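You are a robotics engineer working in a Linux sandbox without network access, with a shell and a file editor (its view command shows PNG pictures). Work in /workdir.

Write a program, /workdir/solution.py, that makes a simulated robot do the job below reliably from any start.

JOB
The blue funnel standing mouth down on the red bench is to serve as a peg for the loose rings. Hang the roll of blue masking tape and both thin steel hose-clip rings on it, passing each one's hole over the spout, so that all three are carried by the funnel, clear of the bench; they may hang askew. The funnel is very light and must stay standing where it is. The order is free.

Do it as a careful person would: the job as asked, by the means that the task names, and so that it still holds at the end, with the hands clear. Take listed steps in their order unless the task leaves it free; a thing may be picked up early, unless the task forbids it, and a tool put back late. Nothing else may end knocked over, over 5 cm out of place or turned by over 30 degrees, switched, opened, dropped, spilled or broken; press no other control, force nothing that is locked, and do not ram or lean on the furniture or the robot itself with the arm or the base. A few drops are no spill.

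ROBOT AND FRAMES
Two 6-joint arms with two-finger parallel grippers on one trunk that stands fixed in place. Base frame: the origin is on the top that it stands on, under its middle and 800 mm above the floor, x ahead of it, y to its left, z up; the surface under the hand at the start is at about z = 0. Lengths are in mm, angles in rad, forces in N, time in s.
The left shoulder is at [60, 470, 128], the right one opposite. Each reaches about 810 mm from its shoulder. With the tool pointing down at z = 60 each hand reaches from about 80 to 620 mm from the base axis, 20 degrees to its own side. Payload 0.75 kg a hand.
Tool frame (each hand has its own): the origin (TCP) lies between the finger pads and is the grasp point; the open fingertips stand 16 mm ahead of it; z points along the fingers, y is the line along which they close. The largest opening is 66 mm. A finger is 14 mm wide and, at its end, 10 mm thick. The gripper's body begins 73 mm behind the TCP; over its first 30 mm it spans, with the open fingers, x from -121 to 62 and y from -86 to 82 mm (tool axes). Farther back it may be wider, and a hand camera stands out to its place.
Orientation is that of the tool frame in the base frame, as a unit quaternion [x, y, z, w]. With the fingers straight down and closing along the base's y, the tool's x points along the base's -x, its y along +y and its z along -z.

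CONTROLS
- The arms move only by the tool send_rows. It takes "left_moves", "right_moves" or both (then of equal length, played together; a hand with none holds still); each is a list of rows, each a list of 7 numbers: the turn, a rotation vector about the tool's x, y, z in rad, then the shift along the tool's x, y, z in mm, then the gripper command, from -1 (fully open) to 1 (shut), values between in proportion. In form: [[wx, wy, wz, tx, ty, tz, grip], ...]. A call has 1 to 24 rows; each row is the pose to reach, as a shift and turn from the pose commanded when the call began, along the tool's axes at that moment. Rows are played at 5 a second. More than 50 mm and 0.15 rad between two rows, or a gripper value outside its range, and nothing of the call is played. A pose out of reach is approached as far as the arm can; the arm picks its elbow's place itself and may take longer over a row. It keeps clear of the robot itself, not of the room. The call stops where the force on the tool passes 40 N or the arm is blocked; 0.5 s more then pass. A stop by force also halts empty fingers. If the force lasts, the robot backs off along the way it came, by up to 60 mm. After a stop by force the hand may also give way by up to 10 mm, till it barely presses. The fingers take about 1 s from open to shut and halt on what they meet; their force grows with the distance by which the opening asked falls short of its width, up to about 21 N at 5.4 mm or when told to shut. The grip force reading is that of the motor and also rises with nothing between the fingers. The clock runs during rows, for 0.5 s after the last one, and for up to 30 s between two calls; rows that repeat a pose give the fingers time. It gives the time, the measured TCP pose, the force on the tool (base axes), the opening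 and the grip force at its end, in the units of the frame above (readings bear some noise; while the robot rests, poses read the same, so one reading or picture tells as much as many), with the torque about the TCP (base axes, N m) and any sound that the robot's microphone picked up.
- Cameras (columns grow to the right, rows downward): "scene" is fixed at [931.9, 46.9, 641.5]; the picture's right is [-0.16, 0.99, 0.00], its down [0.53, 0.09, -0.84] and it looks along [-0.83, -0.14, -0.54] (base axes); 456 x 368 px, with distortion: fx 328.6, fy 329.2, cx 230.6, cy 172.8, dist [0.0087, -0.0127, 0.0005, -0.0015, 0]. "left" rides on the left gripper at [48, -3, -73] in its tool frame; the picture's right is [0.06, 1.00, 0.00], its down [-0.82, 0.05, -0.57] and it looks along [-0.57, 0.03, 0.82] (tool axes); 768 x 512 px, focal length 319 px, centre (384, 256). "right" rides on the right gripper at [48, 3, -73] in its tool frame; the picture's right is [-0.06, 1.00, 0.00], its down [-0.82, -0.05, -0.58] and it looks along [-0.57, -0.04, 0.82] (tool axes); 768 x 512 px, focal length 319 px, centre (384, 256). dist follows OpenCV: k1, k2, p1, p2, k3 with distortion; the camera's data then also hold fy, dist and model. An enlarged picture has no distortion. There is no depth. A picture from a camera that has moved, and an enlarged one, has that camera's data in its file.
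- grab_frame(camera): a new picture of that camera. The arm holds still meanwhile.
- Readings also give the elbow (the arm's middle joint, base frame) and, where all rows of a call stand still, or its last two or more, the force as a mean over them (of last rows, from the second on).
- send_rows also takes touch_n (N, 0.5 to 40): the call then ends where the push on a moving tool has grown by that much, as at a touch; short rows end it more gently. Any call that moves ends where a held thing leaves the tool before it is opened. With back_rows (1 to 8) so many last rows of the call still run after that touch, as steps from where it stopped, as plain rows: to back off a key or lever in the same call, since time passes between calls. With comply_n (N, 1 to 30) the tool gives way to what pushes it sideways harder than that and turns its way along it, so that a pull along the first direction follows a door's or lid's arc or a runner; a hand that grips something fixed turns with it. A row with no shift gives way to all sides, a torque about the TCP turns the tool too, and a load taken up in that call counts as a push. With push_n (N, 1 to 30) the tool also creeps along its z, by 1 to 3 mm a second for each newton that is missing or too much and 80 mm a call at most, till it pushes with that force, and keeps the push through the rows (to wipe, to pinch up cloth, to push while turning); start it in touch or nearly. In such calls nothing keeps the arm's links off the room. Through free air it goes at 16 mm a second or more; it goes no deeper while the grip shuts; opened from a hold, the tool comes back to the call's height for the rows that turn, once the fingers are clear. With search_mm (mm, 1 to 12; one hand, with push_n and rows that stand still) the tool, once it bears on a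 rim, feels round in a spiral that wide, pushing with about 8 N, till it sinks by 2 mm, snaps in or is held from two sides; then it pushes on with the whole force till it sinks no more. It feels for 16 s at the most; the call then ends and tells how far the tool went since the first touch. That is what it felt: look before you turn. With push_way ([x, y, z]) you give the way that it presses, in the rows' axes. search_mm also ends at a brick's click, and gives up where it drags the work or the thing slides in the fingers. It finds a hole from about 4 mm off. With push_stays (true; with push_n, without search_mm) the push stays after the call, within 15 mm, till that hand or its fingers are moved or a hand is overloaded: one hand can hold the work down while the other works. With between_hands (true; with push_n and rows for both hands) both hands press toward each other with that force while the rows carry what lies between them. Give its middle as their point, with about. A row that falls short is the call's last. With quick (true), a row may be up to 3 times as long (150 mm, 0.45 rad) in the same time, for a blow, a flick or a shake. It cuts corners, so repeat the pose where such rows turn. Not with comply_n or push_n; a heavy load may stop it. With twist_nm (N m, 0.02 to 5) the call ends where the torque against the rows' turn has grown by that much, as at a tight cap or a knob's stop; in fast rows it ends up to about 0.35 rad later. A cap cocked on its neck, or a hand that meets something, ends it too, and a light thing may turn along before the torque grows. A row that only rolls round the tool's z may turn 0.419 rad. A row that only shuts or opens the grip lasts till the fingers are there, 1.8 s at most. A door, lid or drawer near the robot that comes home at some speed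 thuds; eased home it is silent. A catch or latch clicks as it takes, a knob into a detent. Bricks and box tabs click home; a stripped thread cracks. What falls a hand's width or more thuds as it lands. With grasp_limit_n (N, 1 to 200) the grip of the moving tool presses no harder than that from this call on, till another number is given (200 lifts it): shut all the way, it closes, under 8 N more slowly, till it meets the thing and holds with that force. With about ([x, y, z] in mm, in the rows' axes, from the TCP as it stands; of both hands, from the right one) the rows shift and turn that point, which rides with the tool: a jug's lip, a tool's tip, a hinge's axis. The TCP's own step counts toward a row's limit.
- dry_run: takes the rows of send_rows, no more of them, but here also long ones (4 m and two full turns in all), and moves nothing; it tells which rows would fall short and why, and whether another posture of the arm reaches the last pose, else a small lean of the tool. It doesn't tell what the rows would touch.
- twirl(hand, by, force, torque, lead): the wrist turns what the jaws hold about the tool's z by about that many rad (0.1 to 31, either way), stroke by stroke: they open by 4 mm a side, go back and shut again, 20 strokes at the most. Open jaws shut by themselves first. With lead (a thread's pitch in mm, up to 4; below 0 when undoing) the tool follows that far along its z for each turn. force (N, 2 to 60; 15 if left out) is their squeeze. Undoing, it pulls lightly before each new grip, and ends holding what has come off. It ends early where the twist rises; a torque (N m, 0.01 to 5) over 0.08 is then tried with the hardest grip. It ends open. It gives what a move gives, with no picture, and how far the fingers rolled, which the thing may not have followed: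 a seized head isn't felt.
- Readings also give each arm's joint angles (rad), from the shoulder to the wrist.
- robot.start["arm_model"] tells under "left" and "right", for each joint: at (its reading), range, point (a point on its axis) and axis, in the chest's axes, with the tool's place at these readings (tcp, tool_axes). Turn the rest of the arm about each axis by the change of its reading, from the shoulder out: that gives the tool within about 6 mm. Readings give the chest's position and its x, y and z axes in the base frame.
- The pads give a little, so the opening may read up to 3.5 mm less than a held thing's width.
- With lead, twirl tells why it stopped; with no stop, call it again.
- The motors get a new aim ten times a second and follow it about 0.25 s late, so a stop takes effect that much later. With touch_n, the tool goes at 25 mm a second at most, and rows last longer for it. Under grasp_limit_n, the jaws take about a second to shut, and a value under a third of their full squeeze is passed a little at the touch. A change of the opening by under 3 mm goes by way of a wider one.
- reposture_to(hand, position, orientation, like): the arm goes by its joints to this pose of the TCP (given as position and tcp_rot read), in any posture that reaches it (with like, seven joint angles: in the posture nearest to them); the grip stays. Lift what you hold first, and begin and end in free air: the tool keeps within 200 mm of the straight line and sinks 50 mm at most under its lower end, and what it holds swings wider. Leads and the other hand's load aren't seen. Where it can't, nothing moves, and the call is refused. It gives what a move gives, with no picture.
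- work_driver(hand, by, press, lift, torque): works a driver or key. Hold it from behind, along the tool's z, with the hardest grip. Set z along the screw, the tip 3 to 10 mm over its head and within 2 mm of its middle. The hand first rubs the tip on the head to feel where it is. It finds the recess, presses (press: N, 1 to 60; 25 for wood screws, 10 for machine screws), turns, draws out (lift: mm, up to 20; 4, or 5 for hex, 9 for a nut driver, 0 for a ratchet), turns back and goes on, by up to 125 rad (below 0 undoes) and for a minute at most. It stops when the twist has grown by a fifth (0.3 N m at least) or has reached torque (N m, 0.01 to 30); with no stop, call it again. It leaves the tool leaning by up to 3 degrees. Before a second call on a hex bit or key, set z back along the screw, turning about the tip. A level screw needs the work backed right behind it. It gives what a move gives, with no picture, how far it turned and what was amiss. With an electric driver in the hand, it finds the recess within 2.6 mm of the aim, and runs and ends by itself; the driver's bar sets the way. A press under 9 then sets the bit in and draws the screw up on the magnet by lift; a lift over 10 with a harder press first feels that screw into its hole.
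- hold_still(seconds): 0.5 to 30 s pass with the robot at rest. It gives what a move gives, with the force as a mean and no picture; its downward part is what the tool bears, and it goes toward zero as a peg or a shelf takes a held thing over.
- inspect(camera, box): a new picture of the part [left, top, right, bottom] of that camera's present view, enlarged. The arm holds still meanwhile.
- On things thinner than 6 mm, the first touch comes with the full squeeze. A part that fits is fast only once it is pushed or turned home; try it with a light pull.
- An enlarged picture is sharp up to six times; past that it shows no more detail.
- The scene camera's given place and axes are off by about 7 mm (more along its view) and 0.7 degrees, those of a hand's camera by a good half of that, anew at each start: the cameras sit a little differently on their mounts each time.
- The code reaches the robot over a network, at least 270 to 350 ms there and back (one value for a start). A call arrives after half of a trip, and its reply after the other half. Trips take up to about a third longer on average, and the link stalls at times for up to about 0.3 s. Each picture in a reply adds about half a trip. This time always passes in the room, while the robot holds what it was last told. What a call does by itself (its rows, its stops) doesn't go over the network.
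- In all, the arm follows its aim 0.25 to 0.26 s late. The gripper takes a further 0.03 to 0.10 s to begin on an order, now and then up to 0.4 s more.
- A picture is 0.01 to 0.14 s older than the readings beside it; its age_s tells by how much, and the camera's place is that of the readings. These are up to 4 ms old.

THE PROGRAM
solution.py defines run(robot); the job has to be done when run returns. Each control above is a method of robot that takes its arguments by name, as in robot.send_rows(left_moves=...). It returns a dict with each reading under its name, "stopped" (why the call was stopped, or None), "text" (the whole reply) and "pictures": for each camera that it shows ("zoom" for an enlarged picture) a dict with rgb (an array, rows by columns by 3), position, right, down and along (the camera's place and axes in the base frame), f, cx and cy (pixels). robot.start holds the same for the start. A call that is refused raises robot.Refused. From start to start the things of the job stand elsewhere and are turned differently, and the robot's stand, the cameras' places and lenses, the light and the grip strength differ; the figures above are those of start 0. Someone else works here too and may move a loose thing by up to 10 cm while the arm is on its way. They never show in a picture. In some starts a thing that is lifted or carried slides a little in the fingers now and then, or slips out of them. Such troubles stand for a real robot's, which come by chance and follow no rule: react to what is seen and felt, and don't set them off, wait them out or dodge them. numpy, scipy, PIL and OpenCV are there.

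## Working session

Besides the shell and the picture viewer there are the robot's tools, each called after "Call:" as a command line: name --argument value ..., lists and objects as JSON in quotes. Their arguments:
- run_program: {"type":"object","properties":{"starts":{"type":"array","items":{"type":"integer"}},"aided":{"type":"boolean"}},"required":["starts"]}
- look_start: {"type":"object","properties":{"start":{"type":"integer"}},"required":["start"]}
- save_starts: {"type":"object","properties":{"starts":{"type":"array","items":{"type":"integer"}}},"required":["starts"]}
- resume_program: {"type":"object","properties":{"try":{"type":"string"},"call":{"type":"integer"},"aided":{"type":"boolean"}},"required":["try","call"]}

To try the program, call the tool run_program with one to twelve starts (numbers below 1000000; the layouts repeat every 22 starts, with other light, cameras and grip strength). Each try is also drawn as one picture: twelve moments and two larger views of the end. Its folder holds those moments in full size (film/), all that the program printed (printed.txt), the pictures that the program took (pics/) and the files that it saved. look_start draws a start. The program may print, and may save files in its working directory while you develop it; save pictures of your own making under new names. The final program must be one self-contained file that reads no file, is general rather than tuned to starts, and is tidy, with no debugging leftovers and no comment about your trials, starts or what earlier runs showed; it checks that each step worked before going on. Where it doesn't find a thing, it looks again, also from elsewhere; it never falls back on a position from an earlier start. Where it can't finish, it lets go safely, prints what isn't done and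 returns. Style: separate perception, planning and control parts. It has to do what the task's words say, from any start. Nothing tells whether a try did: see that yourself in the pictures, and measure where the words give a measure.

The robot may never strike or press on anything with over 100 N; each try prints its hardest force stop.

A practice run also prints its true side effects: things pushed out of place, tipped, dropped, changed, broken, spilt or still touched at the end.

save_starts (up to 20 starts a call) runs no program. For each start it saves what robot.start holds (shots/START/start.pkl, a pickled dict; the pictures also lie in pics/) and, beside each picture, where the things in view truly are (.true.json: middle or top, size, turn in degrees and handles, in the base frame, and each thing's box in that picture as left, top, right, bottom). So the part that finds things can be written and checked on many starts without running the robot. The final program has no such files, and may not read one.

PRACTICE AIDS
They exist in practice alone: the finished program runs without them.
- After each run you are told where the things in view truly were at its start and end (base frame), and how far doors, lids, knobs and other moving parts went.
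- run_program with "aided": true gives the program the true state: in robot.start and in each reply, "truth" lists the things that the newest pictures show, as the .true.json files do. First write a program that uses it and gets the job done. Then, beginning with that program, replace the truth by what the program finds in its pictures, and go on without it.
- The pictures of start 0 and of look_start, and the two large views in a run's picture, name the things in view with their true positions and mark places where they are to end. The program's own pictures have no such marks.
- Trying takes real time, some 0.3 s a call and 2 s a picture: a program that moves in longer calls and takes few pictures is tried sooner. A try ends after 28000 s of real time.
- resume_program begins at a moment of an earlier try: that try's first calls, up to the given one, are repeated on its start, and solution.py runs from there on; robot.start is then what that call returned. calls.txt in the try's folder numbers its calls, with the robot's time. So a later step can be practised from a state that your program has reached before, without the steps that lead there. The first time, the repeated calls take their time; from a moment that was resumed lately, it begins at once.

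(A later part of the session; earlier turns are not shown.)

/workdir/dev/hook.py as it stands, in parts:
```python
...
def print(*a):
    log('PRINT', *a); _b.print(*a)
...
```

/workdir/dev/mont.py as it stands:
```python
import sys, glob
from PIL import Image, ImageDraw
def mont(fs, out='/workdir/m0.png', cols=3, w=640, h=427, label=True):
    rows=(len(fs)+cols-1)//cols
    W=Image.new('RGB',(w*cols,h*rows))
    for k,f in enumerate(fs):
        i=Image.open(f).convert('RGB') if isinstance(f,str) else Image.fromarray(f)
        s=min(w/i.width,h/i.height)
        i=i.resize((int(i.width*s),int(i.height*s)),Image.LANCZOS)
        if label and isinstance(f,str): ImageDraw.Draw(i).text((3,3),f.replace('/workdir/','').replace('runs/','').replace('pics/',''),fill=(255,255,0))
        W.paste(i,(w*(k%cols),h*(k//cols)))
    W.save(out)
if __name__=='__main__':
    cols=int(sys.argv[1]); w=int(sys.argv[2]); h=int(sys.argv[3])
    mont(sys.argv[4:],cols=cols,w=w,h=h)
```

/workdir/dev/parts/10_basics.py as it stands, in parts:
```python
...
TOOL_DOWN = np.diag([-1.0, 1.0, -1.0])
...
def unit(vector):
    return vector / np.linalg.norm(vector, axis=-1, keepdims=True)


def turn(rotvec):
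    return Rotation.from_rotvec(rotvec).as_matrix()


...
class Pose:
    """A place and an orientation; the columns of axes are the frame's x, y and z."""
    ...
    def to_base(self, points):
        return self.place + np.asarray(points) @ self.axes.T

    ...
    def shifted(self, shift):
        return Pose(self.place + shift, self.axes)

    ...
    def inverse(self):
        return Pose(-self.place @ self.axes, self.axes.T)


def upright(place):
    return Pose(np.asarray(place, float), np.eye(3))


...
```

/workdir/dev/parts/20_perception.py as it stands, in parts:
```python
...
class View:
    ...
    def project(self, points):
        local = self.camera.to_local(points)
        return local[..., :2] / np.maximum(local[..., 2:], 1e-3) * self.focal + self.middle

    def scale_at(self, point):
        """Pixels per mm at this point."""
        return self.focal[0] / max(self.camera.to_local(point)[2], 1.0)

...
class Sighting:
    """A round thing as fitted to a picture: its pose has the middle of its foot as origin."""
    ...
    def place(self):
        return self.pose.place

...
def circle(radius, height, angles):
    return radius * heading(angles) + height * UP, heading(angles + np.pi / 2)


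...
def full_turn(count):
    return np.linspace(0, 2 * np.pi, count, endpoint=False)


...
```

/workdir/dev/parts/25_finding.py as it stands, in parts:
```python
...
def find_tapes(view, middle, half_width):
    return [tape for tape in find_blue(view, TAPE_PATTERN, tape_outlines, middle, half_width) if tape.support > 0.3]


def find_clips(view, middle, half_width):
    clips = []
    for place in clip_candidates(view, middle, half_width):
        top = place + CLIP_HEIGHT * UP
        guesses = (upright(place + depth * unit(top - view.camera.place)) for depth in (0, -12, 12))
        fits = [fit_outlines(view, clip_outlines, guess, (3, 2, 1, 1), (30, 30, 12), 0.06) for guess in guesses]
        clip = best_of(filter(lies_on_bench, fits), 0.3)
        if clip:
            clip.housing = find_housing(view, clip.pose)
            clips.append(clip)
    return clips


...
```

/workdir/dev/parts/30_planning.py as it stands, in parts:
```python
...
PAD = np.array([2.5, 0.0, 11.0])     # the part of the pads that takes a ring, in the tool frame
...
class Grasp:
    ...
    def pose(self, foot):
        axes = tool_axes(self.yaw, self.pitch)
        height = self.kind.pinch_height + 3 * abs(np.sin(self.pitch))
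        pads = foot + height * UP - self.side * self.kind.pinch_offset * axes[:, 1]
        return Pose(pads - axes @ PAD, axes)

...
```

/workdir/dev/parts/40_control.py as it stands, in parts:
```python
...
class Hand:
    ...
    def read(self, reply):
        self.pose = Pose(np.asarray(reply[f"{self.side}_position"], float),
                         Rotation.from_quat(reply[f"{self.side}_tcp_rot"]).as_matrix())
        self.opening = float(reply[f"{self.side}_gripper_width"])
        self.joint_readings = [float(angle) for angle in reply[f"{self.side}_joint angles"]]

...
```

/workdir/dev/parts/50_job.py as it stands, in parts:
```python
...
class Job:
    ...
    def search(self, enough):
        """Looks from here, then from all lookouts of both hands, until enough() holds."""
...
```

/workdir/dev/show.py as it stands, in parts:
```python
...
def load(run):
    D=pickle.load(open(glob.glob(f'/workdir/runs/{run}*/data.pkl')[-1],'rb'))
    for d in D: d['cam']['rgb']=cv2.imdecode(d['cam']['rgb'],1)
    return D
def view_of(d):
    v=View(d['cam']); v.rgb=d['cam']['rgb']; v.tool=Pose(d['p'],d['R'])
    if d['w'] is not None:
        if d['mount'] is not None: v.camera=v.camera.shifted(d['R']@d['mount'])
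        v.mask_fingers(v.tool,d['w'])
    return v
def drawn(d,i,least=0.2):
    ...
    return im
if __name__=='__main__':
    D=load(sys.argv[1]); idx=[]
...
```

Call:
run_program --starts '[21]' --aided true

```text
start 21: the program ran to its end; ended at 38 s after 90 calls; force stops 0; side effects: none; picture: runs/018_start21/film.png
truly, at the start (base frame, mm): masking tape middle [271.0, 427.0, 13.0], turned -164.0 degrees; funnel middle [206.0, 249.0, 63.0], turned 33.0 degrees; hose clip middle [24.0, 163.0, 6.0], turned 140.0 degrees; hose clip middle [60.0, 370.0, 6.0], turned -73.0 degrees; pink shop rag middle [404.0, -405.0, 14.0]; wire brush middle [305.0, -515.0, 20.0], turned -86.0 degrees; parts scale tare button middle [489.0, -555.0, 19.0], slid to -0.0 (shut 0.0, open 2.0); grease brush middle [410.0, -610.0, 5.0], turned -82.0 degrees; parts scale middle [575.0, -500.0, 9.0], turned -90.0 degrees; vernier gauge middle [207.0, -501.0, 3.0], turned -87.0 degrees; vernier slider middle [213.0, -455.0, 4.0], slid to 30.0 (shut 0.0, open 150.0); measuring jug middle [605.0, -325.0, 73.0], turned -20.0 degrees; C-clamp screw middle [278.0, -277.0, 13.0], turned to 0.0 degrees (shut 0.0, open 16920.0); tin of brake grease middle [515.0, -230.0, 15.0], turned -80.0 degrees; black worn brake pad middle [195.0, -280.0, 5.0], turned -97.0 degrees; C-clamp foot middle [274.0, -171.0, 13.0], slid to 0.0 (shut 0.0, open 118.0)
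truly, at the end (base frame, mm): masking tape middle [271.0, 427.0, 13.0], turned -164.0 degrees; funnel middle [206.0, 249.0, 63.0], turned 33.0 degrees; hose clip middle [24.0, 163.0, 6.0], turned 140.0 degrees; hose clip middle [60.0, 370.0, 6.0], turned -73.0 degrees; pink shop rag middle [404.0, -405.0, 14.0]; wire brush middle [305.0, -515.0, 20.0], turned -86.0 degrees; parts scale tare button middle [489.0, -555.0, 19.0], slid to -0.0 (shut 0.0, open 2.0); grease brush middle [410.0, -610.0, 5.0], turned -82.0 degrees; parts scale middle [575.0, -500.0, 9.0], turned -90.0 degrees; vernier gauge middle [207.0, -501.0, 3.0], turned -87.0 degrees; vernier slider middle [213.0, -455.0, 4.0], slid to 30.0 (shut 0.0, open 150.0); measuring jug middle [605.0, -325.0, 73.0], turned -20.0 degrees; C-clamp screw middle [278.0, -277.0, 13.0], turned to 0.0 degrees (shut 0.0, open 16920.0); tin of brake grease middle [515.0, -230.0, 15.0], turned -80.0 degrees; black worn brake pad middle [195.0, -280.0, 5.0], turned -97.0 degrees; C-clamp foot middle [274.0, -171.0, 13.0], slid to 0.0 (shut 0.0, open 118.0)
truly, parts that move: parts scale tare button slides from 0 (shut) to 2 (open) mm: -0 at the start, -0 to -0 on the way, -0 at the end; vernier slider slides from 0 (shut) to 150 (open) mm: 30 at the start, 30 to 30 on the way, 30 at the end; C-clamp screw turns from 0 (shut) to 16920 (open) degrees: 0 at the start, 0 to 0 on the way, 0 at the end; C-clamp foot slides from 0 (shut) to 118 (open) mm: 0 at the start, 0 to 0 on the way, 0 at the end
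```

```bash
cat /workdir/runs/018_start21/exp.txt
```

```text
az -1.57 grip -1 spin 0.0 z 3  116b  108b   98b   92b    ok    ok
az -1.57 grip 1 spin 0.0 z 3  116b  108b   98b   92b    ok    ok
az -1.57 grip 1 spin 0.0 z 8  116b  108b   98b   92b    ok    ok
az -1.57 grip 1 spin 0.0 z 14  116b  108b  100b   96b   92b    ok
az -1.57 grip 1 spin 0.0 z 25  116b  108b  106b  106b  104b  102b
az -1.57 grip 1 spin 1.6 z 3    -b    -b    -b    -b    -b    -j
az -1.57 grip 1 spin -1.6 z 3    -b    -b    -b    -b    -b  130b
az -1.57 grip 1 spin 0.7 z 3    -b    -b  128b  122b  120b  118b
az -1.57 grip 1 spin 3.1 z 3    -j    -j    -j    -j    -j    -j
az -1.20 grip 1 spin 0.0 z 3  116b  106b   96b   92b    ok    ok
az -1.20 grip -1 spin 0.0 z 3  116b  106b   96b   92b    ok    ok
az -0.80 grip 1 spin 0.0 z 3  118b  108b   98b   94b    ok    ok
az -0.80 grip -1 spin 0.0 z 3  118b  108b   98b   94b    ok    ok
az 0.00 grip 1 spin 0.0 z 3  118b  108b   98b   92b    ok    ok
az -1.90 grip 1 spin 0.0 z 3  118b  108b   98b   92b    ok    ok
```

```bash
cd /workdir/dev; for r in 016_start0 016_start10 017_start1 017_start5 017_start13 017_start21; do echo == $r; grep -E "fit held|^> pick|look [0-9]" ../runs/$r/log.txt | awk '/look/{n=$3} /pick/{printf "\n%s:", $3} /fit held/{gsub(/s=/,"",$3); split($0,a,"in tool"); gsub(/ +/," ",a[2]); gsub(/\.[0-9]?/,"",a[2]); printf " #%s %s%s", n, $3, a[2]}'; echo; done
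```

```text
== 016_start0

roll: #13 0.35 [ -1 -46 25] [0 0] #14 0.36 [ -2 -46 26] [0 0] #15 0.35 [ -2 -46 26] [0 0] #16 0.34 [ -3 -46 26] [-0 0 ]
hose: #24 0.57 [ 8 -0 17] [-10 0] #25 0.54 [ 8 -0 17 ] [-10 1] #26 0.54 [ 8 -0 17] [-10 0] #27 0.58 [ 8 -0 17 ] [-10 0] #28 0.52 [ 8 -0 17] [-10 1 ] #29 0.53 [ 8 -0 17] [-10 1] #30 0.60 [ 8 -0 17] [-10 0]
hose: #37 0.78 [ 1 -4 19] [11 -0] #38 0.59 [ 4 -4 21] [13 1] #39 0.71 [ 3 -3 22 ] [16 -0] #40 0.62 [ 5 -3 20] [10 -0]
hose:
hose: #62 0.54 [-1 -1 14] [-3 3]
hose: #70 0.63 [ 6 -0 18] [-0 0] #71 0.34 [ 6 -0 18 ] [6 1] #72 0.43 [ 5 -0 19] [9 4] #73 0.42 [ 6 -0 18] [ 0 -0] #74 0.40 [ 6 -0 19] [ 0 -0] #75 0.43 [ 6 -0 18] [0 0] #76 0.24 [ 8 0 15] [-3 -0]
== 016_start10

roll: #13 0.31 [-3 46 26 ] [0 0] #14 0.37 [-3 45 25] [-0 -0] #15 0.39 [-3 45 25] [-0 -0] #16 0.41 [-3 45 25] [-0 -0] #17 0.35 [-3 45 25] [-0 -0] #18 0.34 [-3 45 25] [-0 -0] #19 0.36 [-3 45 33] [-1 0]
hose: #27 0.59 [-1 -0 18] [ 0 -0] #28 0.53 [-0 -0 17] [-1 1] #29 0.51 [-1 -0 18] [-0 -0] #30 0.53 [-1 -0 18] [-1 -0] #31 0.46 [-0 -0 18] [-0 2]
hose: #39 0.64 [-1 -0 24] [37 0 ]
hose:
hose: #55 0.67 [ 5 -0 20] [12 -1]
hose: #63 0.79 [ 6 4 17] [-22 0] #64 0.64 [ 7 4 20] [-21 -1] #65 0.67 [ 7 4 20] [-21 -1] #66 0.71 [ 8 4 23] [-17 0] #67 0.69 [ 8 4 23] [-18 0] #68 0.68 [ 8 4 23] [-18 0]
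== 017_start1

roll: #15 0.48 [-1 46 25] [0 0] #16 0.41 [-1 46 25] [0 0] #17 0.38 [-1 46 25] [0 0] #18 0.39 [-1 46 25] [0 0]
hose:
hose: #30 0.80 [-4 3 20] [34 2] #31 0.49 [-4 -0 12] [50 8] #32 0.52 [-2 -1 9] [51 8] #33 0.58 [-6 0 12] [53 1 ] #34 0.74 [-10 3 19] [52 -2]
hose: #48 0.71 [-4 0 20] [28 -2] #49 0.51 [-3 0 20] [18 -3] #50 0.51 [-3 -0 20] [10 8] #51 0.81 [-29 -1 61] [ 12 -11]
== 017_start5

roll: #16 0.38 [ 1 -47 26] [-0 0] #17 0.37 [ 1 -47 26] [-0 0] #18 0.35 [ 1 -47 26] [-0 0] #19 0.34 [ 1 -47 26] [-0 0]
hose:
hose: #37 0.62 [11 -0 19] [-22 -0] #38 0.48 [11 -0 19] [-22 0 ] #39 0.46 [11 -0 20] [-21 -0] #40 0.49 [11 -0 19] [-21 -0] #41 0.52 [11 -0 19] [-21 -0]
hose:
hose: #52 0.63 [ 1 -0 20 ] [-0 -0] #53 0.46 [ 1 0 19] [-0 -1] #54 0.43 [ 2 0 19 ] [-1 -2] #55 0.36 [ 1 0 20 ] [ 0 -2]
== 017_start13

roll: #14 0.37 [ -1 -47 25] [-0 0] #15 0.29 [ -0 -46 25] [-1 0] #16 0.28 [ -2 -47 25] [2 1] #17 0.30 [ -0 -46 25] [-1 0]
hose:
hose: #29 0.63 [ 5 -0 20] [0 0] #30 0.54 [ 5 -0 20] [ 1 -2] #31 0.51 [ 6 -0 20] [2 1] #32 0.59 [ 5 -0 21] [3 0]
hose: #46 0.64 [11 -0 20] [-30 1] #47 0.46 [13 -0 41] [-44 3] #48 0.47 [10 4 73] [-56 1]
hose: #56 0.63 [ 9 -0 21] [-22 -0] #57 0.58 [ 9 -0 20] [-22 -0] #58 0.58 [ 9 -0 20] [-22 -0] #59 0.53 [ 9 -0 20] [-22 -0]
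== 017_start21

roll: #15 0.43 [ 2 45 28] [ 0 -0 ] #16 0.37 [ 3 45 28] [0 0] #17 0.36 [ 3 45 28] [0 0] #18 0.35 [ 3 45 28] [-0 0]
hose:
hose:
hose: #36 0.53 [ 7 -0 17] [-13 2] #37 0.43 [ 9 -0 14] [-9 10 ] #38 0.47 [-8 1 33] [-26 3] #39 0.46 [-19 1 44 ] [-25 1 ]
hose:
hose:
hose:
hose:
hose:
hose:
hose:
hose:
hose:
hose:
hose:
```

```bash
cd /workdir/dev; cat > mm.py <<'EOF'
import sys
from show import *
ims=[]
for a in sys.argv[2:]:
    run,idx=a.split(':'); D=load(run)
    ims+=[drawn(D[int(i)],int(i),2) for i in idx.split(',')]
cols=int(sys.argv[1]); w=min(768,1800//cols)
mont(ims,cols=cols,w=w,h=w*2//3)
EOF
python3 mm.py 4 017_start1:30,31,33,34,48,49,50,51 017_start13:46,47,48,59 016_start0:70,71,72,76; cat common.py
```

```text
import sys, pickle, glob, json, time
sys.path.insert(0,'/workdir/dev')
from mont import mont
for f in sorted(glob.glob('/workdir/dev/parts/[1-3]*.py')): exec(compile(open(f).read(),f,'exec'))
np.set_printoptions(precision=2, suppress=True, linewidth=200)
def truepos(d):
    t=d['truth']; f=t['funnel'][0]; y=np.radians(f['yaw'])
    F=np.array(f['centre'])*[1,1,0]-10*np.array([np.cos(y),np.sin(y),0])
    T=np.array(t['masking tape'][0]['centre'])*[1,1,0]
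    Cs=[np.array(c['centre'])*[1,1,0]+3.5*np.array([-np.sin(np.radians(c['yaw'])),np.cos(np.radians(c['yaw'])),0]) for c in t['hose clip']]
    return F,T,Cs
def loadD(f):
    D=pickle.load(open(f,'rb'))
    DD=[d for d in D if d['tag']=='survey']
    sh=mount_error([View(d['cam']) for d in DD],Pose(DD[0]['p'],DD[0]['R']),DD[0]['w'])
    for d in D: d['mount']=sh
    return D
def mkview(d):
    v=View(d['cam']); v.rgb=d['cam']['rgb']
    if not d['tag'].startswith('scene'):
        v.camera=v.camera.shifted(d['R']@d['mount']); v.mask_fingers(Pose(d['p'],d['R']),d['w'])
    return v
def drawfit(im,v,s,fn,col=(255,255,0)):
    for o in fn(s.pose.to_local(v.camera.place)):
        for u in v.project(s.pose.to_base(o.points)):
            if np.abs(u).max()<5000: cv2.circle(im,tuple(u.round().astype(int)),1,col,-1)
```

View /workdir/m0.png

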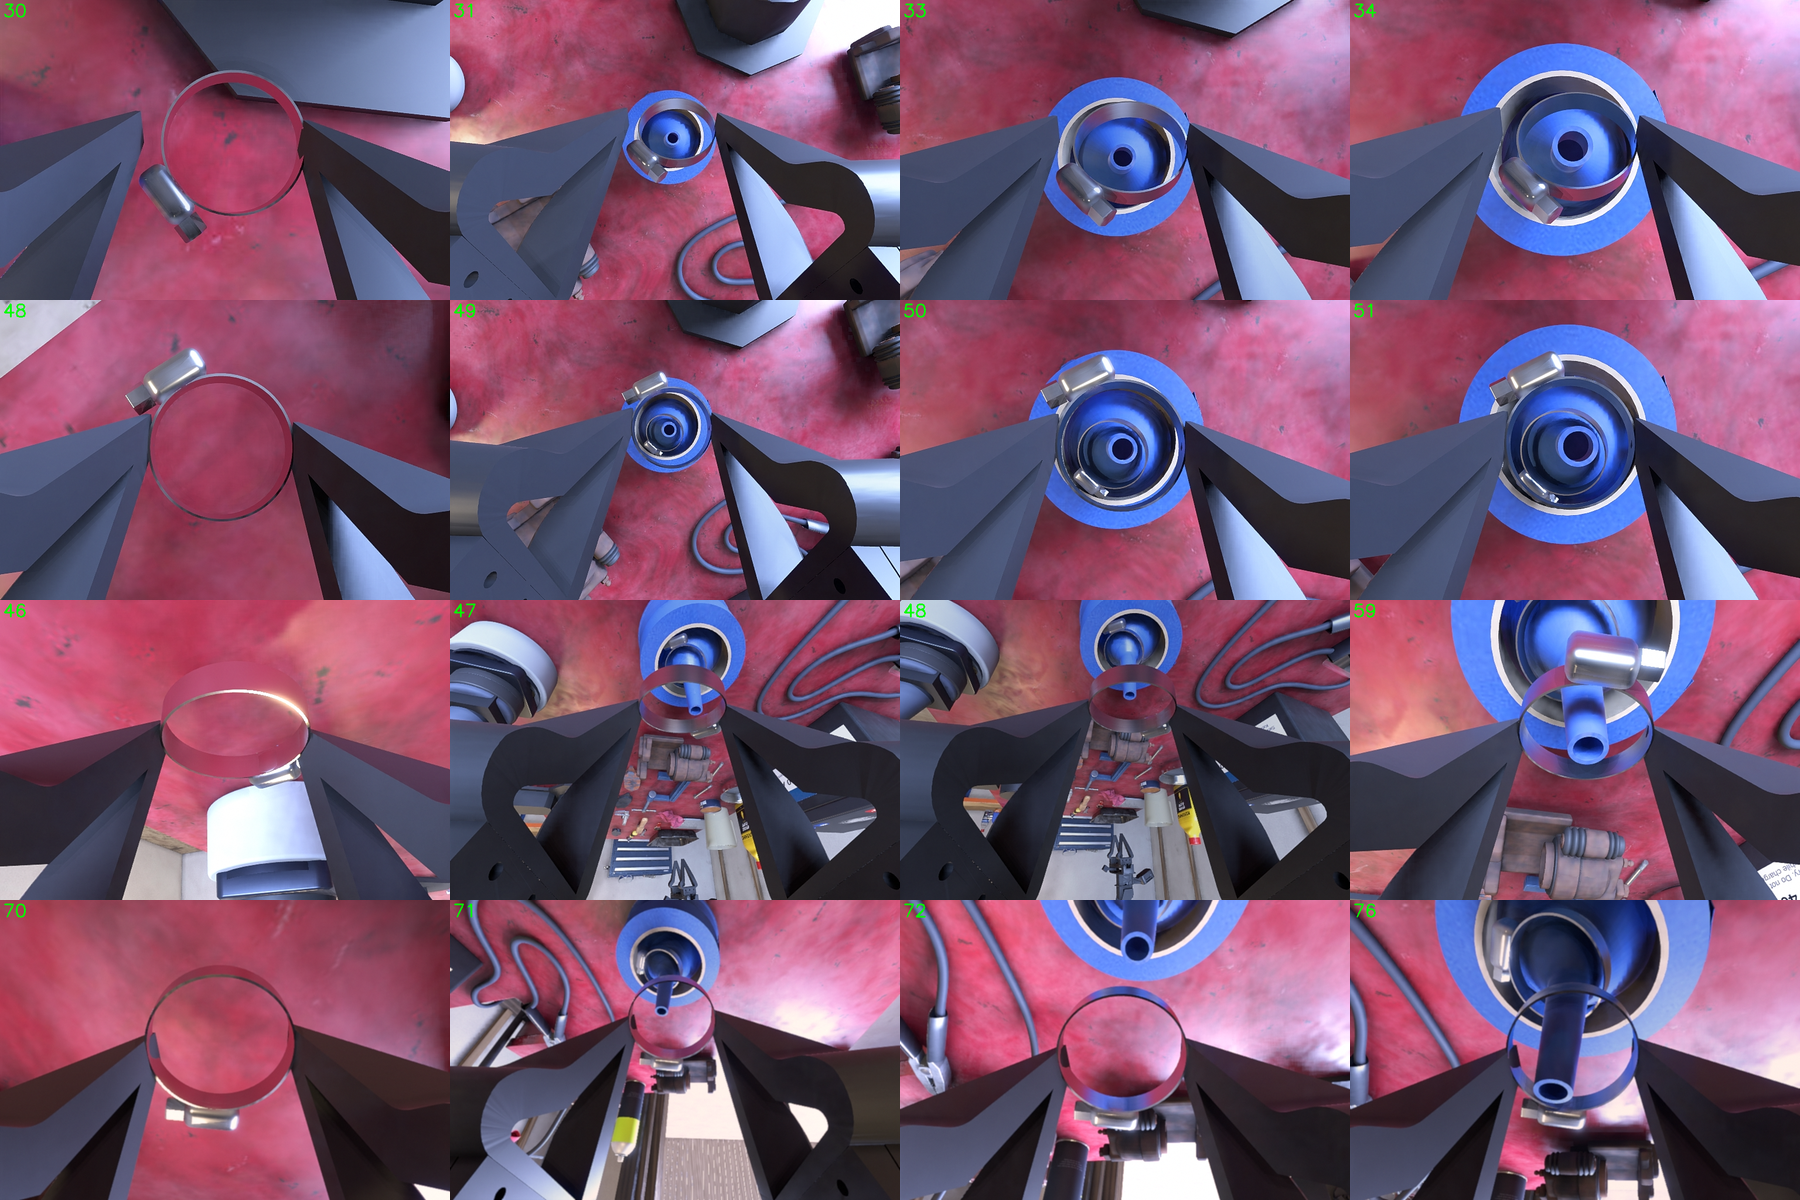

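```bash
cd /workdir/dev; cat > heldnew.py <<'EOF'
def edge_field(view, scale, blur):
    """Per pixel, the way its edge faces as a doubled angle; as a complex number, near 1 in size on an edge."""
    image = cv2.GaussianBlur(np.log(view.colours + 15), (0, 0), max(0.25 * scale, 0.7))
    slopes = (cv2.Sobel(image, -1, 1, 0) + 1j * cv2.Sobel(image, -1, 0, 1)) * scale / 8
    size = (np.abs(slopes) ** 2).sum(2)
    field = (slopes ** 2).sum(2) / (cv2.GaussianBlur(size, (0, 0), 0.8 * scale) + size + EPS ** 2) * view.channels["free"]
    return cv2.GaussianBlur(field.real, (0, 0), blur * scale) + 1j * cv2.GaussianBlur(field.imag, (0, 0), blur * scale)

EPS = 0.08

def edge_scores(view, field, places, axes, circles):
    """For each of many poses of a ring, how well its circles lie on edges of the picture."""
    points, tangents = (np.vstack(part) for part in zip(*(circle(*each, full_turn(36)) for each in circles)))
    here, ahead = (view.project(places[:, None] + local @ axes.swapaxes(1, 2)) for local in (points, points + tangents))
    columns, rows = np.moveaxis(here.round().astype(int), -1, 0)
    inside = (here >= 0).all(-1) & (here <= view.size - 1).all(-1)
    normals = unit(ahead - here) @ [1j, -1]
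    return (field[rows * inside, columns * inside] * normals.conj() ** 2 * inside).real.mean(1)


def find_held2(view, circles, pads, expected):
    """The pose of a ring between the pads. It may have slid and swung in them since it was at expected."""
    height = circles[0][1]
    scale = view.scale_at(pads.place)
    last = pads.inverse() @ expected

    def poses(states):
        axes = Rotation.from_euler("YX", states[:, 3:]).as_matrix() @ TOOL_DOWN
        return pads.to_base((axes @ states[:, :3, None])[..., 0]), pads.axes @ axes

    swing, roll, _ = Rotation.from_matrix(last.axes @ TOOL_DOWN).as_euler("YXZ")
    now = np.r_[last.place @ turn([0, swing, 0]) @ turn([roll, 0, 0]) @ TOOL_DOWN, swing, roll]
    states = np.array(list(product(np.arange(-9, 10, 1.5), now[1] + np.arange(-5, 6, 2.5),
                                   -height - np.arange(-height / 2 - 2, 8, 2.5), np.arange(-1.1, 1.15, 0.1), [0.0])))
    states = np.vstack([now, states])
    for blur, step in ((0.8, 0.0), (0.6, 1.0), (0.4, 0.5), (0.3, 0.3)):
        field = edge_field(view, scale, blur)
        if step:
            states = (states[:, None] + step * np.array(list(product((-1, 0, 1), repeat=5))) * [0.7, 1.0, 1.2, 0.05, 0.05]).reshape(-1, 5)
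        moved = np.linalg.norm((states - now) / [5, 5, 5, 0.4, 0.2], axis=1)
        raw = edge_scores(view, field, *poses(states), circles)
        scores = raw - STICK * np.minimum(moved, 1)
        order = np.argsort(-scores)[:25]
        states = states[order]
    places, axes = poses(states[:1])
    return Sighting(Pose(places[0], axes[0]), raw[order[0]])
STICK = 0.02
EOF
cat > t11.py <<'EOF'
import sys,re
from show import *
exec(open('heldnew.py').read())
CIRC={'hose':((20.4,12.),(20.4,0.)),'roll':((56.,25.),(40.8,25.),(38.,25.),(38.,0.))}
def series(run):
    L=open(glob.glob(f'/workdir/runs/{run}/log.txt')[0]).read().split('\n'); out=[]
    for l in L:
        if l.startswith('> pick'): out.append([l.split()[2],None,[]])
        m=re.search(r'look (\d+)',l)
        if m: n=int(m.group(1))
        if re.match(r' +fit (clip|tape)',l) and out and not out[-1][2]: out[-1][1]=n
        if 'fit held' in l: out[-1][2].append(n)
    return [o for o in out if o[2]]
def bestfit(d,name):
    f=max([f for f in d['fits'] if f[0]==name],key=lambda f:f[3]); return Pose(d['p'],d['R']).inverse()@Pose(f[1],f[2])
if __name__=='__main__':
  ims=[]
  for run in sys.argv[2:]:
    D=load(run); print('==',run)
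    for kind,n0,ns in series(run):
        if kind!=sys.argv[1]: continue
        h=bestfit(D[n0],'clip_outlines' if kind=='hose' else 'tape_outlines')
        h=h.shifted([0,(0 if kind=='hose' else 47*np.sign(h.place[1]))-h.place[1],0])
        s='%s'%(h.place.round())
        for n in ns:
            v=view_of(D[n]); t=time.time()
            r=find_held2(v,CIRC[kind],v.tool@upright(PAD),v.tool@h)
            h=v.tool.inverse()@r.pose
            s+=' #%d %.2f[%d %d %d|%d %d]'%(n,r.support,*h.place.round(),*np.degrees(np.arcsin(h.axes[:2,2])).round())
            im=v.rgb.copy()
            for c in CIRC[kind]:
                for u in v.project(r.pose.to_base(circle(*c,full_turn(40))[0])): cv2.circle(im,tuple(u.round().astype(int)),2,(255,255,0),-1)
            cv2.putText(im,'%d'%n,(5,28),0,1,(0,255,0),2); ims.append(im)
        print(s,'%.1fs'%(time.time()-t))
  pickle.dump(ims,open('/tmp/ims.pkl','wb'))
EOF
python3 t11.py hose 016_start0 016_start10 017_start1 017_start5 017_start13 017_start21
```

```text
== 016_start0
[ 4.  0. 18.] #24 0.26[5 0 21|-4 0] #25 0.29[6 0 20|-5 0] #26 0.27[6 -1 20|-6 3] #27 0.26[6 -1 20|-5 4] #28 0.25[6 -1 20|-5 4] #29 0.25[6 -1 20|-5 3] #30 0.28[5 0 20|-4 0] 1.4s
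[ 1.  0. 21.] #37 0.41[1 -5 19|17 1] #38 0.45[6 -4 31|-2 1] #39 0.42[5 -4 20|14 1] #40 0.42[6 -4 28|3 -5] 1.2s
[ 1.  0. 19.] #62 0.31[-7 -1 21|7 3] 1.0s
[-1.  0. 19.] #70 0.38[5 -1 21|12 1] #71 0.34[5 -1 18|5 -1] #72 0.34[5 0 18|3 -1] #73 0.34[6 0 18|4 -1] #74 0.32[7 0 17|2 -1] #75 0.34[7 0 17|2 -1] #76 0.27[6 -1 17|3 1] 1.2s
== 016_start10
[-1.  0. 19.] #27 0.30[-2 0 18|4 0] #28 0.34[3 0 33|-18 1] #29 0.32[-2 -1 20|3 4] #30 0.31[-3 -1 20|4 2] #31 0.29[14 -5 29|-5 -1] 1.1s
[-1.  0. 24.] #39 0.37[-1 0 26|34 -2] 1.2s
[ 2.  0. 21.] #55 0.39[5 0 19|15 -4] 1.3s
[ 4.  0. 20.] #63 0.28[2 4 24|-15 -1] #64 0.26[4 4 24|-16 -1] #65 0.25[4 4 24|-16 -1] #66 0.29[6 4 23|-14 0] #67 0.29[7 4 22|-15 0] #68 0.29[6 4 23|-14 -1] 1.2s
== 017_start1
[-4.  0. 25.] #30 0.39[-4 3 19|34 1] #31 0.38[-11 3 22|62 0] #32 0.39[-12 3 23|62 1] #33 0.38[-12 3 23|60 1] #34 0.33[-12 3 24|61 1] 1.2s
[-3.  0. 21.] #48 0.35[-4 0 20|27 1] #49 0.42[-5 0 20|31 0] #50 0.44[-5 0 20|30 0] #51 0.35[-10 -2 28|15 5] 1.1s
== 017_start5
[ 9.  0. 20.] #37 0.25[5 3 31|-16 1] #38 0.25[11 -1 17|-19 -1] #39 0.26[12 0 21|-9 -4] #40 0.23[6 -1 28|-13 1] #41 0.22[6 -1 27|-13 -1] 1.2s
[ 1.  0. 21.] #52 0.37[0 0 22|12 1] #53 0.34[0 0 22|12 0] #54 0.30[0 0 21|6 -1] #55 0.31[0 0 21|6 0] 1.3s
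== 017_start13
[ 4.  0. 20.] #29 0.35[4 0 22|6 1] #30 0.35[5 0 21|4 0] #31 0.34[5 0 21|6 1] #32 0.33[5 0 21|7 1] 1.2s
[12.  0. 20.] #46 0.25[5 -2 33|-23 2] #47 0.25[4 -2 34|-23 5] #48 0.23[5 -2 34|-24 5] 0.8s
[ 8.  0. 21.] #56 0.24[8 0 22|-22 1] #57 0.27[7 0 23|-17 0] #58 0.27[7 0 22|-18 -1] #59 0.29[8 0 23|-22 1] 1.0s
== 017_start21
[ 5.  0. 21.] #36 0.29[2 0 24|-5 -1] #37 0.26[2 0 24|-4 -1] #38 0.27[2 0 24|-6 -1] #39 0.31[2 -1 22|2 1] 0.9s
```

```bash
cd /workdir/dev; cat > mi.py <<'EOF'
import sys,pickle,numpy as np
from mont import mont
ims=pickle.load(open('/tmp/ims.pkl','rb')); idx=[int(i) for i in sys.argv[2].split(',')] if len(sys.argv)>2 else range(len(ims))
cols=int(sys.argv[1]); w=min(768,1800//cols)
mont([ims[i] for i in idx],cols=cols,w=w,h=w*2//3)
EOF
python3 t11.py hose 016_start0 017_start5 017_start13 017_start21 >/dev/null; python3 mi.py 3 0,7,8,12,19,22,32,39,42
```

```text
(no output)
```

View /workdir/m0.png

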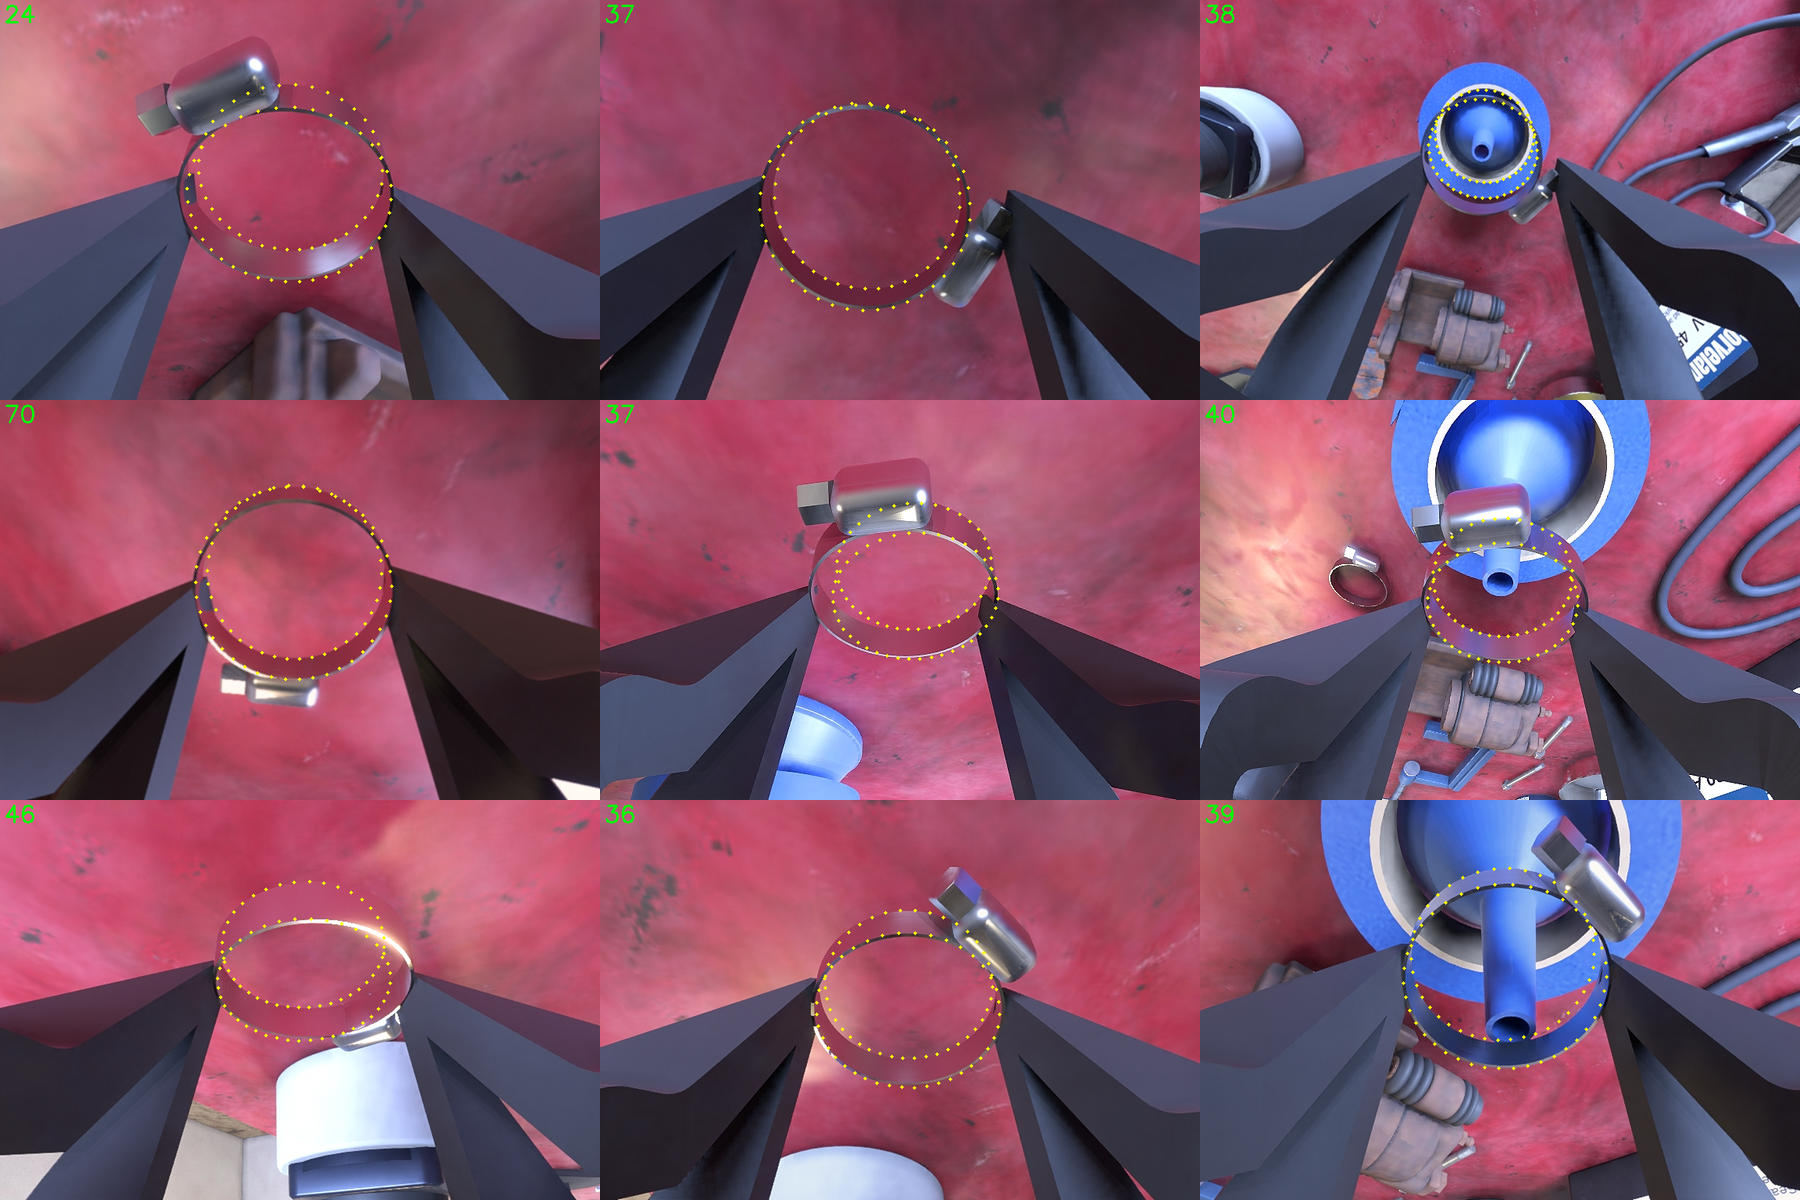

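```bash
cd /workdir/dev; cat > t12.py <<'EOF'
from t11 import *
ims=[]
for run,n in (('016_start0',24),('016_start0',70),('017_start13',46),('017_start5',37),('017_start21',36),('017_start13',56)):
    d=load(run)[n]; v=view_of(d); p=v.tool@bestfit(d,'clip_outlines')
    im=v.rgb.copy(); f=edge_field(v,v.scale_at(p.place),0.1); g=np.repeat((np.clip(np.abs(f)*450,0,255)).astype(np.uint8)[...,None],3,2)
    for c in CIRC['hose']:
        for u in v.project(p.to_base(circle(*c,full_turn(40))[0])): cv2.circle(g,tuple(u.round().astype(int)),1,(255,0,0),-1)
    c=v.project(p.place+6*p.axes[:,2]).astype(int); ims.append(g[max(c[1]-150,0):c[1]+150,c[0]-180:c[0]+180]); print(v.scale_at(p.place))
mont(ims,cols=3,w=600,h=500)
EOF
python3 t12.py
```

```text
5.99642526201105
5.5935545844032335
5.771435457583273
5.390704683271952
5.4704866918707085
5.775030759165759
```

View /workdir/m0.png

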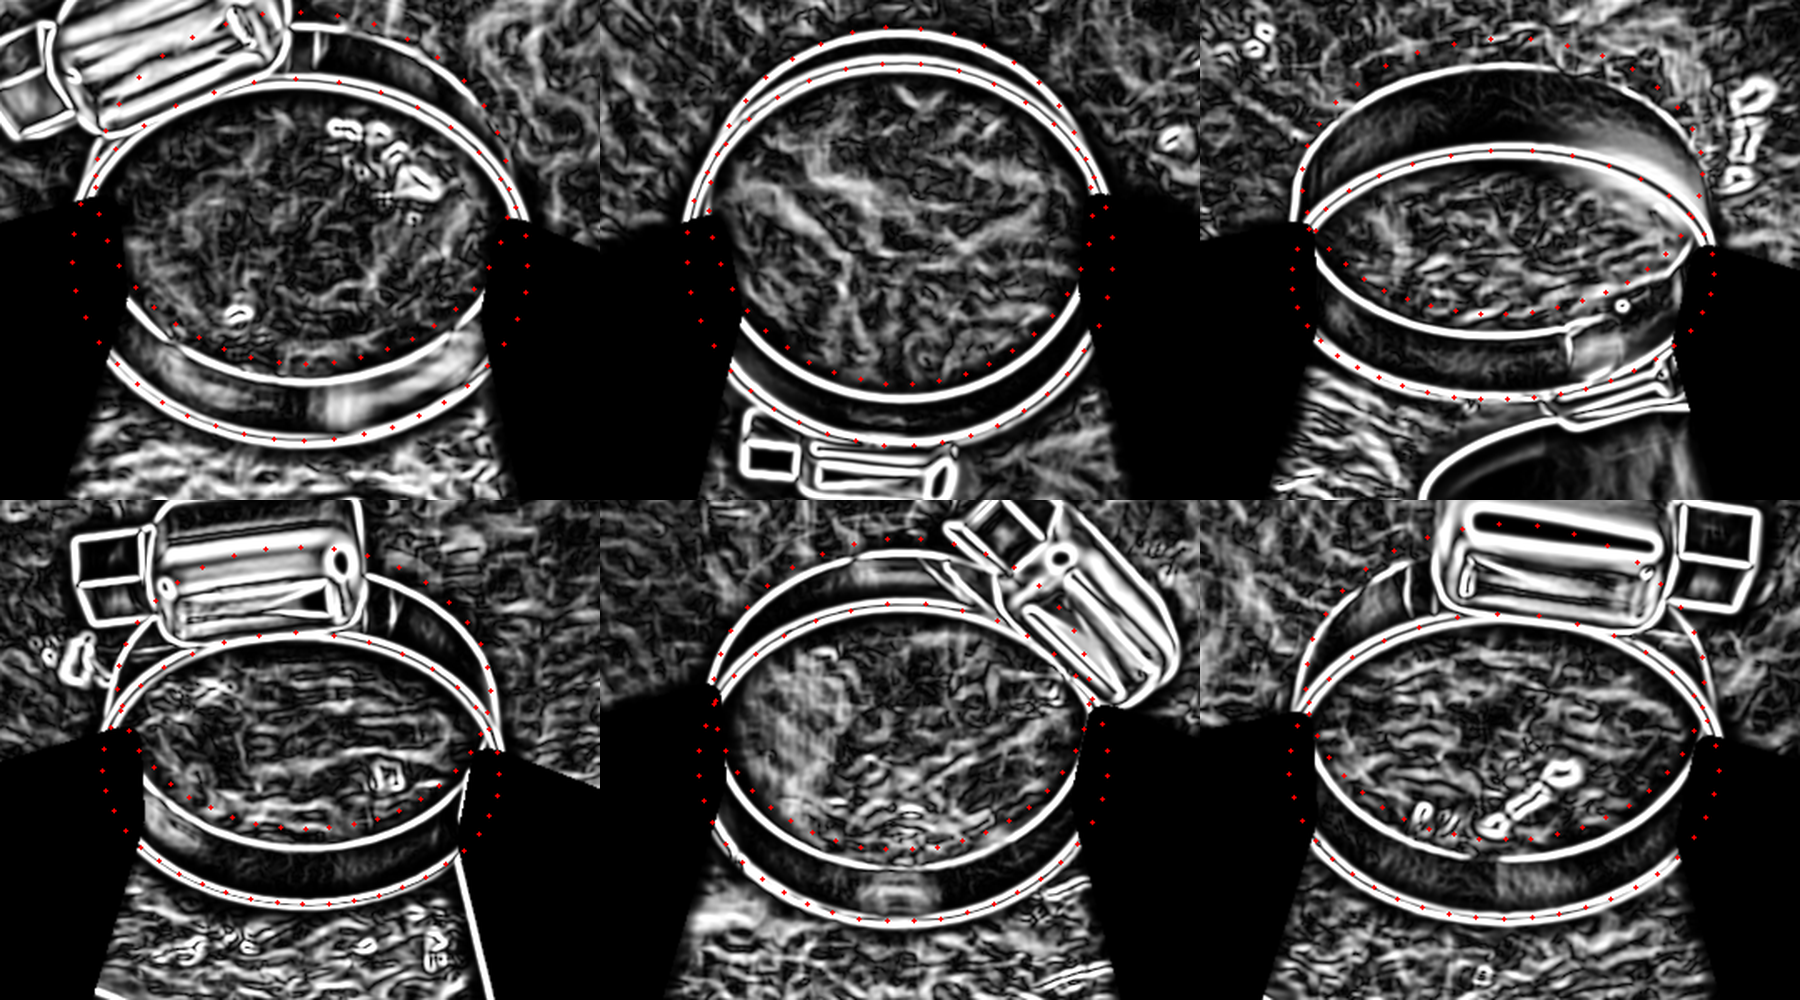

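```bash
cd /workdir/dev; python3 - <<'EOF'
import json
t=json.load(open('/workdir/shots/21/pics/000_scene.true.json'))
t=t if isinstance(t,list) else t.get('things',t)
print([x for x in t if x['name']=='hose clip'][0])
EOF
cat > heldnew.py <<'EOF'
def edge_field(view, scale):
    """Per pixel, twice the angle that its edge faces, as a complex number that is largest on a clear edge."""
    image = cv2.GaussianBlur(np.log(view.colours + 15), (0, 0), max(0.2 * scale, 0.6))
    slopes = (cv2.Sobel(image, -1, 1, 0) + 1j * cv2.Sobel(image, -1, 0, 1)) * scale / 8
    size = (np.abs(slopes) ** 2).sum(2)
    field = (slopes ** 2).sum(2) / (cv2.GaussianBlur(size, (0, 0), 0.8 * scale) + size + EPS ** 2) * view.channels["free"]
    return np.dstack([field.real, field.imag])

EPS = 0.08

def edge_scores(view, field, places, axes, circles):
    """For each of many poses of a ring, how well its circles lie on edges of the picture."""
    points, tangents = (np.vstack(part) for part in zip(*(circle(*each, full_turn(36)) for each in circles)))
    here, ahead = (view.project(places[:, None] + local @ axes.swapaxes(1, 2)) for local in (points, points + tangents))
    facing = cv2.remap(field, here.astype(np.float32), None, cv2.INTER_LINEAR) @ [1, 1j]
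    return -(facing * (unit(ahead - here) @ [1, -1j]) ** 2).real.mean(1)


def find_held2(view, circles, pads, expected):
    """The pose of a ring between the pads. It may have slid and swung in them since it was at expected."""
    height = circles[0][1]
    scale = view.scale_at(pads.place)
    last = pads.inverse() @ expected

    def poses(states):
        axes = Rotation.from_euler("YX", states[:, 3:]).as_matrix() @ TOOL_DOWN
        return pads.to_base((axes @ states[:, :3, None])[..., 0]), pads.axes @ axes

    swing, roll, _ = Rotation.from_matrix(last.axes @ TOOL_DOWN).as_euler("YXZ")
    now = np.r_[last.place @ turn([0, swing, 0]) @ turn([roll, 0, 0]) @ TOOL_DOWN, swing, roll]
    low, high = np.array([[-10, now[1] - 6, -height - 6, -1.2, -0.12], [10, now[1] + 6, 2 - height / 2, 1.2, 0.12]])
    states = np.array([now, *product(*(np.linspace(a, b, n) for a, b, n in zip(low, high, (15, 5, 5, 25))), [0.0])])
    edges = edge_field(view, scale)
    for blur, step in ((0.8, 0.0), (0.6, 1.0), (0.4, 0.5), (0.2, 0.3)):
        field = cv2.GaussianBlur(edges, (0, 0), blur * scale)
        if step:
            states = np.unique(np.clip((states[:, None] + step * np.array(list(product((-1, 0, 1), repeat=5))) * [0.7, 1.5, 1.2, 0.05, 0.05]).reshape(-1, 5), low, high).round(3), axis=0)
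        moved = np.linalg.norm((states - now) / [5, 5, 5, 0.4, 0.2], axis=1)
        raw = edge_scores(view, field, *poses(states), circles)
        scores = raw - STICK * np.minimum(moved, 2)
        order = np.argsort(-scores)[:25]
        states = states[order]
    places, axes = poses(states[:1])
    return Sighting(Pose(places[0], axes[0]), raw[order[0]])
STICK = 0.015
EOF
sed -i "s/'hose':((20.4,12.),(20.4,0.))/'hose':((20.0,9.),(20.8,9.),(20.1,0.),(20.7,0.))/; s/^        h=h.shifted(\[0,/        h=h.shifted(h.axes[:,2]*3*(kind=='hose')); h=h.shifted([0,/" t11.py
python3 t11.py hose 016_start0 016_start10 017_start1 017_start5 017_start13 017_start21
```

```text
{'name': 'hose clip', 'centre': [24.0, 163.0, 6.0], 'size': [42.0, 49.0, 12.0], 'yaw': 140.0, 'tilt': 0, 'foot_top_z': [0.0, 12.0], 'box': [292, 168, 308, 178]}
== 016_start0
[ 3.  0. 15.] #24 0.32[7 0 15|-10 1] #25 0.33[7 0 15|-10 1] #26 0.31[7 0 15|-10 1] #27 0.31[7 -1 15|-10 1] #28 0.31[7 -1 15|-10 1] #29 0.31[7 0 14|-11 1] #30 0.35[8 0 14|-11 1] 1.3s
[ 2.  0. 18.] #37 0.43[2 -5 17|11 1] #38 0.39[6 -4 18|10 1] #39 0.41[5 -4 19|11 1] #40 0.41[7 -4 23|-1 -2] 1.5s
[ 1.  0. 16.] #62 0.36[-4 0 16|1 1] 1.2s
[-1.  0. 16.] #70 0.37[6 0 15|-1 1] #71 0.32[6 0 15|0 0] #72 0.35[6 0 15|-1 0] #73 0.36[7 0 15|-1 0] #74 0.34[7 0 15|-1 0] #75 0.36[7 0 15|-1 0] #76 0.29[7 0 15|0 1] 1.5s
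== 016_start10
[-1.  0. 16.] #27 0.33[-1 0 16|0 0] #28 0.35[-1 0 16|-1 0] #29 0.32[-1 0 16|-1 0] #30 0.33[-1 0 16|-1 0] #31 0.33[-1 0 16|-1 0] 1.5s
[ 0.  0. 22.] #39 0.39[0 0 23|41 0] 1.6s
[ 3.  0. 18.] #55 0.38[6 -1 17|11 -3] 1.2s
[ 3.  0. 18.] #63 0.40[5 4 15|-22 0] #64 0.36[7 4 18|-22 -2] #65 0.35[7 4 17|-22 -1] #66 0.38[7 4 21|-18 1] #67 0.39[7 4 21|-18 1] #68 0.39[7 4 21|-18 0] 1.4s
== 017_start1
[-3.  0. 23.] #30 0.40[-3 3 18|37 1] #31 0.43[-8 3 18|66 -2] #32 0.43[-8 3 18|66 -2] #33 0.41[-8 3 18|66 -1] #34 0.39[-8 3 18|66 -1] 1.9s
[-2.  0. 18.] #48 0.33[-3 0 18|32 4] #49 0.36[-4 0 19|33 5] #50 0.38[-5 0 20|36 6] #51 0.31[-7 -2 19|38 5] 1.6s
== 017_start5
[ 7.  0. 17.] #37 0.34[10 -1 17|-22 -1] #38 0.30[10 -1 16|-23 0] #39 0.31[10 -1 16|-23 0] #40 0.31[10 -1 17|-22 0] #41 0.33[10 -1 17|-22 -1] 1.8s
[ 1.  0. 18.] #52 0.39[1 0 17|0 0] #53 0.36[1 0 18|1 0] #54 0.35[1 0 17|1 0] #55 0.34[1 0 17|1 0] 1.3s
== 017_start13
[ 4.  0. 17.] #29 0.36[6 0 18|1 1] #30 0.35[6 0 18|0 1] #31 0.35[6 0 18|0 1] #32 0.35[6 0 18|1 1] 1.4s
[10.  0. 18.] #46 0.35[9 -1 19|-31 2] #47 0.35[9 -1 19|-31 2] #48 0.31[9 -1 18|-32 2] 1.8s
[ 7.  0. 18.] #56 0.35[8 0 18|-23 -1] #57 0.32[8 0 18|-23 -1] #58 0.37[8 0 18|-23 -1] #59 0.34[8 0 18|-23 -1] 2.1s
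== 017_start21
[ 5.  0. 18.] #36 0.34[4 0 18|-11 0] #37 0.33[4 0 18|-11 -1] #38 0.35[4 0 18|-11 -1] #39 0.35[3 0 18|-1 0] 1.9s
```

```bash
cd /workdir/dev; sed -i "s/'roll':((56.,25.),(40.8,25.),(38.,25.),(38.,0.))/'roll':((56.,25.),(40.8,25.),(38.,25.),(38.,0.))/" t11.py; python3 t11.py roll 016_start0 016_start10 017_start1 017_start5 017_start13 017_start21; python3 mi.py 3 0,1,3,9,10,11,19,20,21
```

```text
== 016_start0
[  2. -47.  26.] #13 0.22[-2 -47 25|0 0] #14 0.24[-3 -47 26|0 0] #15 0.23[-3 -47 26|0 0] #16 0.23[-3 -46 27|-1 0] 1.9s
== 016_start10
[ 2. 47. 28.] #13 0.20[-2 47 25|-1 -1] #14 0.22[-4 46 25|-1 0] #15 0.23[-4 46 25|-1 0] #16 0.23[-4 46 25|-1 0] #17 0.23[-4 46 25|-1 0] #18 0.24[-4 46 25|-1 0] #19 0.26[-3 46 34|-1 0] 1.1s
== 017_start1
[ 1. 47. 26.] #15 0.25[-1 46 26|0 1] #16 0.23[-1 46 26|0 1] #17 0.23[-2 46 26|0 1] #18 0.24[-1 46 26|-1 1] 2.2s
== 017_start5
[  3. -47.  26.] #16 0.22[2 -47 26|0 0] #17 0.23[2 -47 26|-1 0] #18 0.23[2 -47 26|0 0] #19 0.23[2 -47 26|-1 0] 1.0s
== 017_start13
[  2. -47.  26.] #14 0.20[-1 -47 26|-1 0] #15 0.20[-1 -47 26|-1 0] #16 0.20[-1 -47 26|-1 0] #17 0.21[-1 -47 26|-1 0] 1.0s
== 017_start21
[ 2. 47. 27.] #15 0.26[3 46 29|0 0] #16 0.24[3 46 29|0 0] #17 0.24[3 46 29|0 0] #18 0.24[3 46 29|0 0] 1.4s
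```

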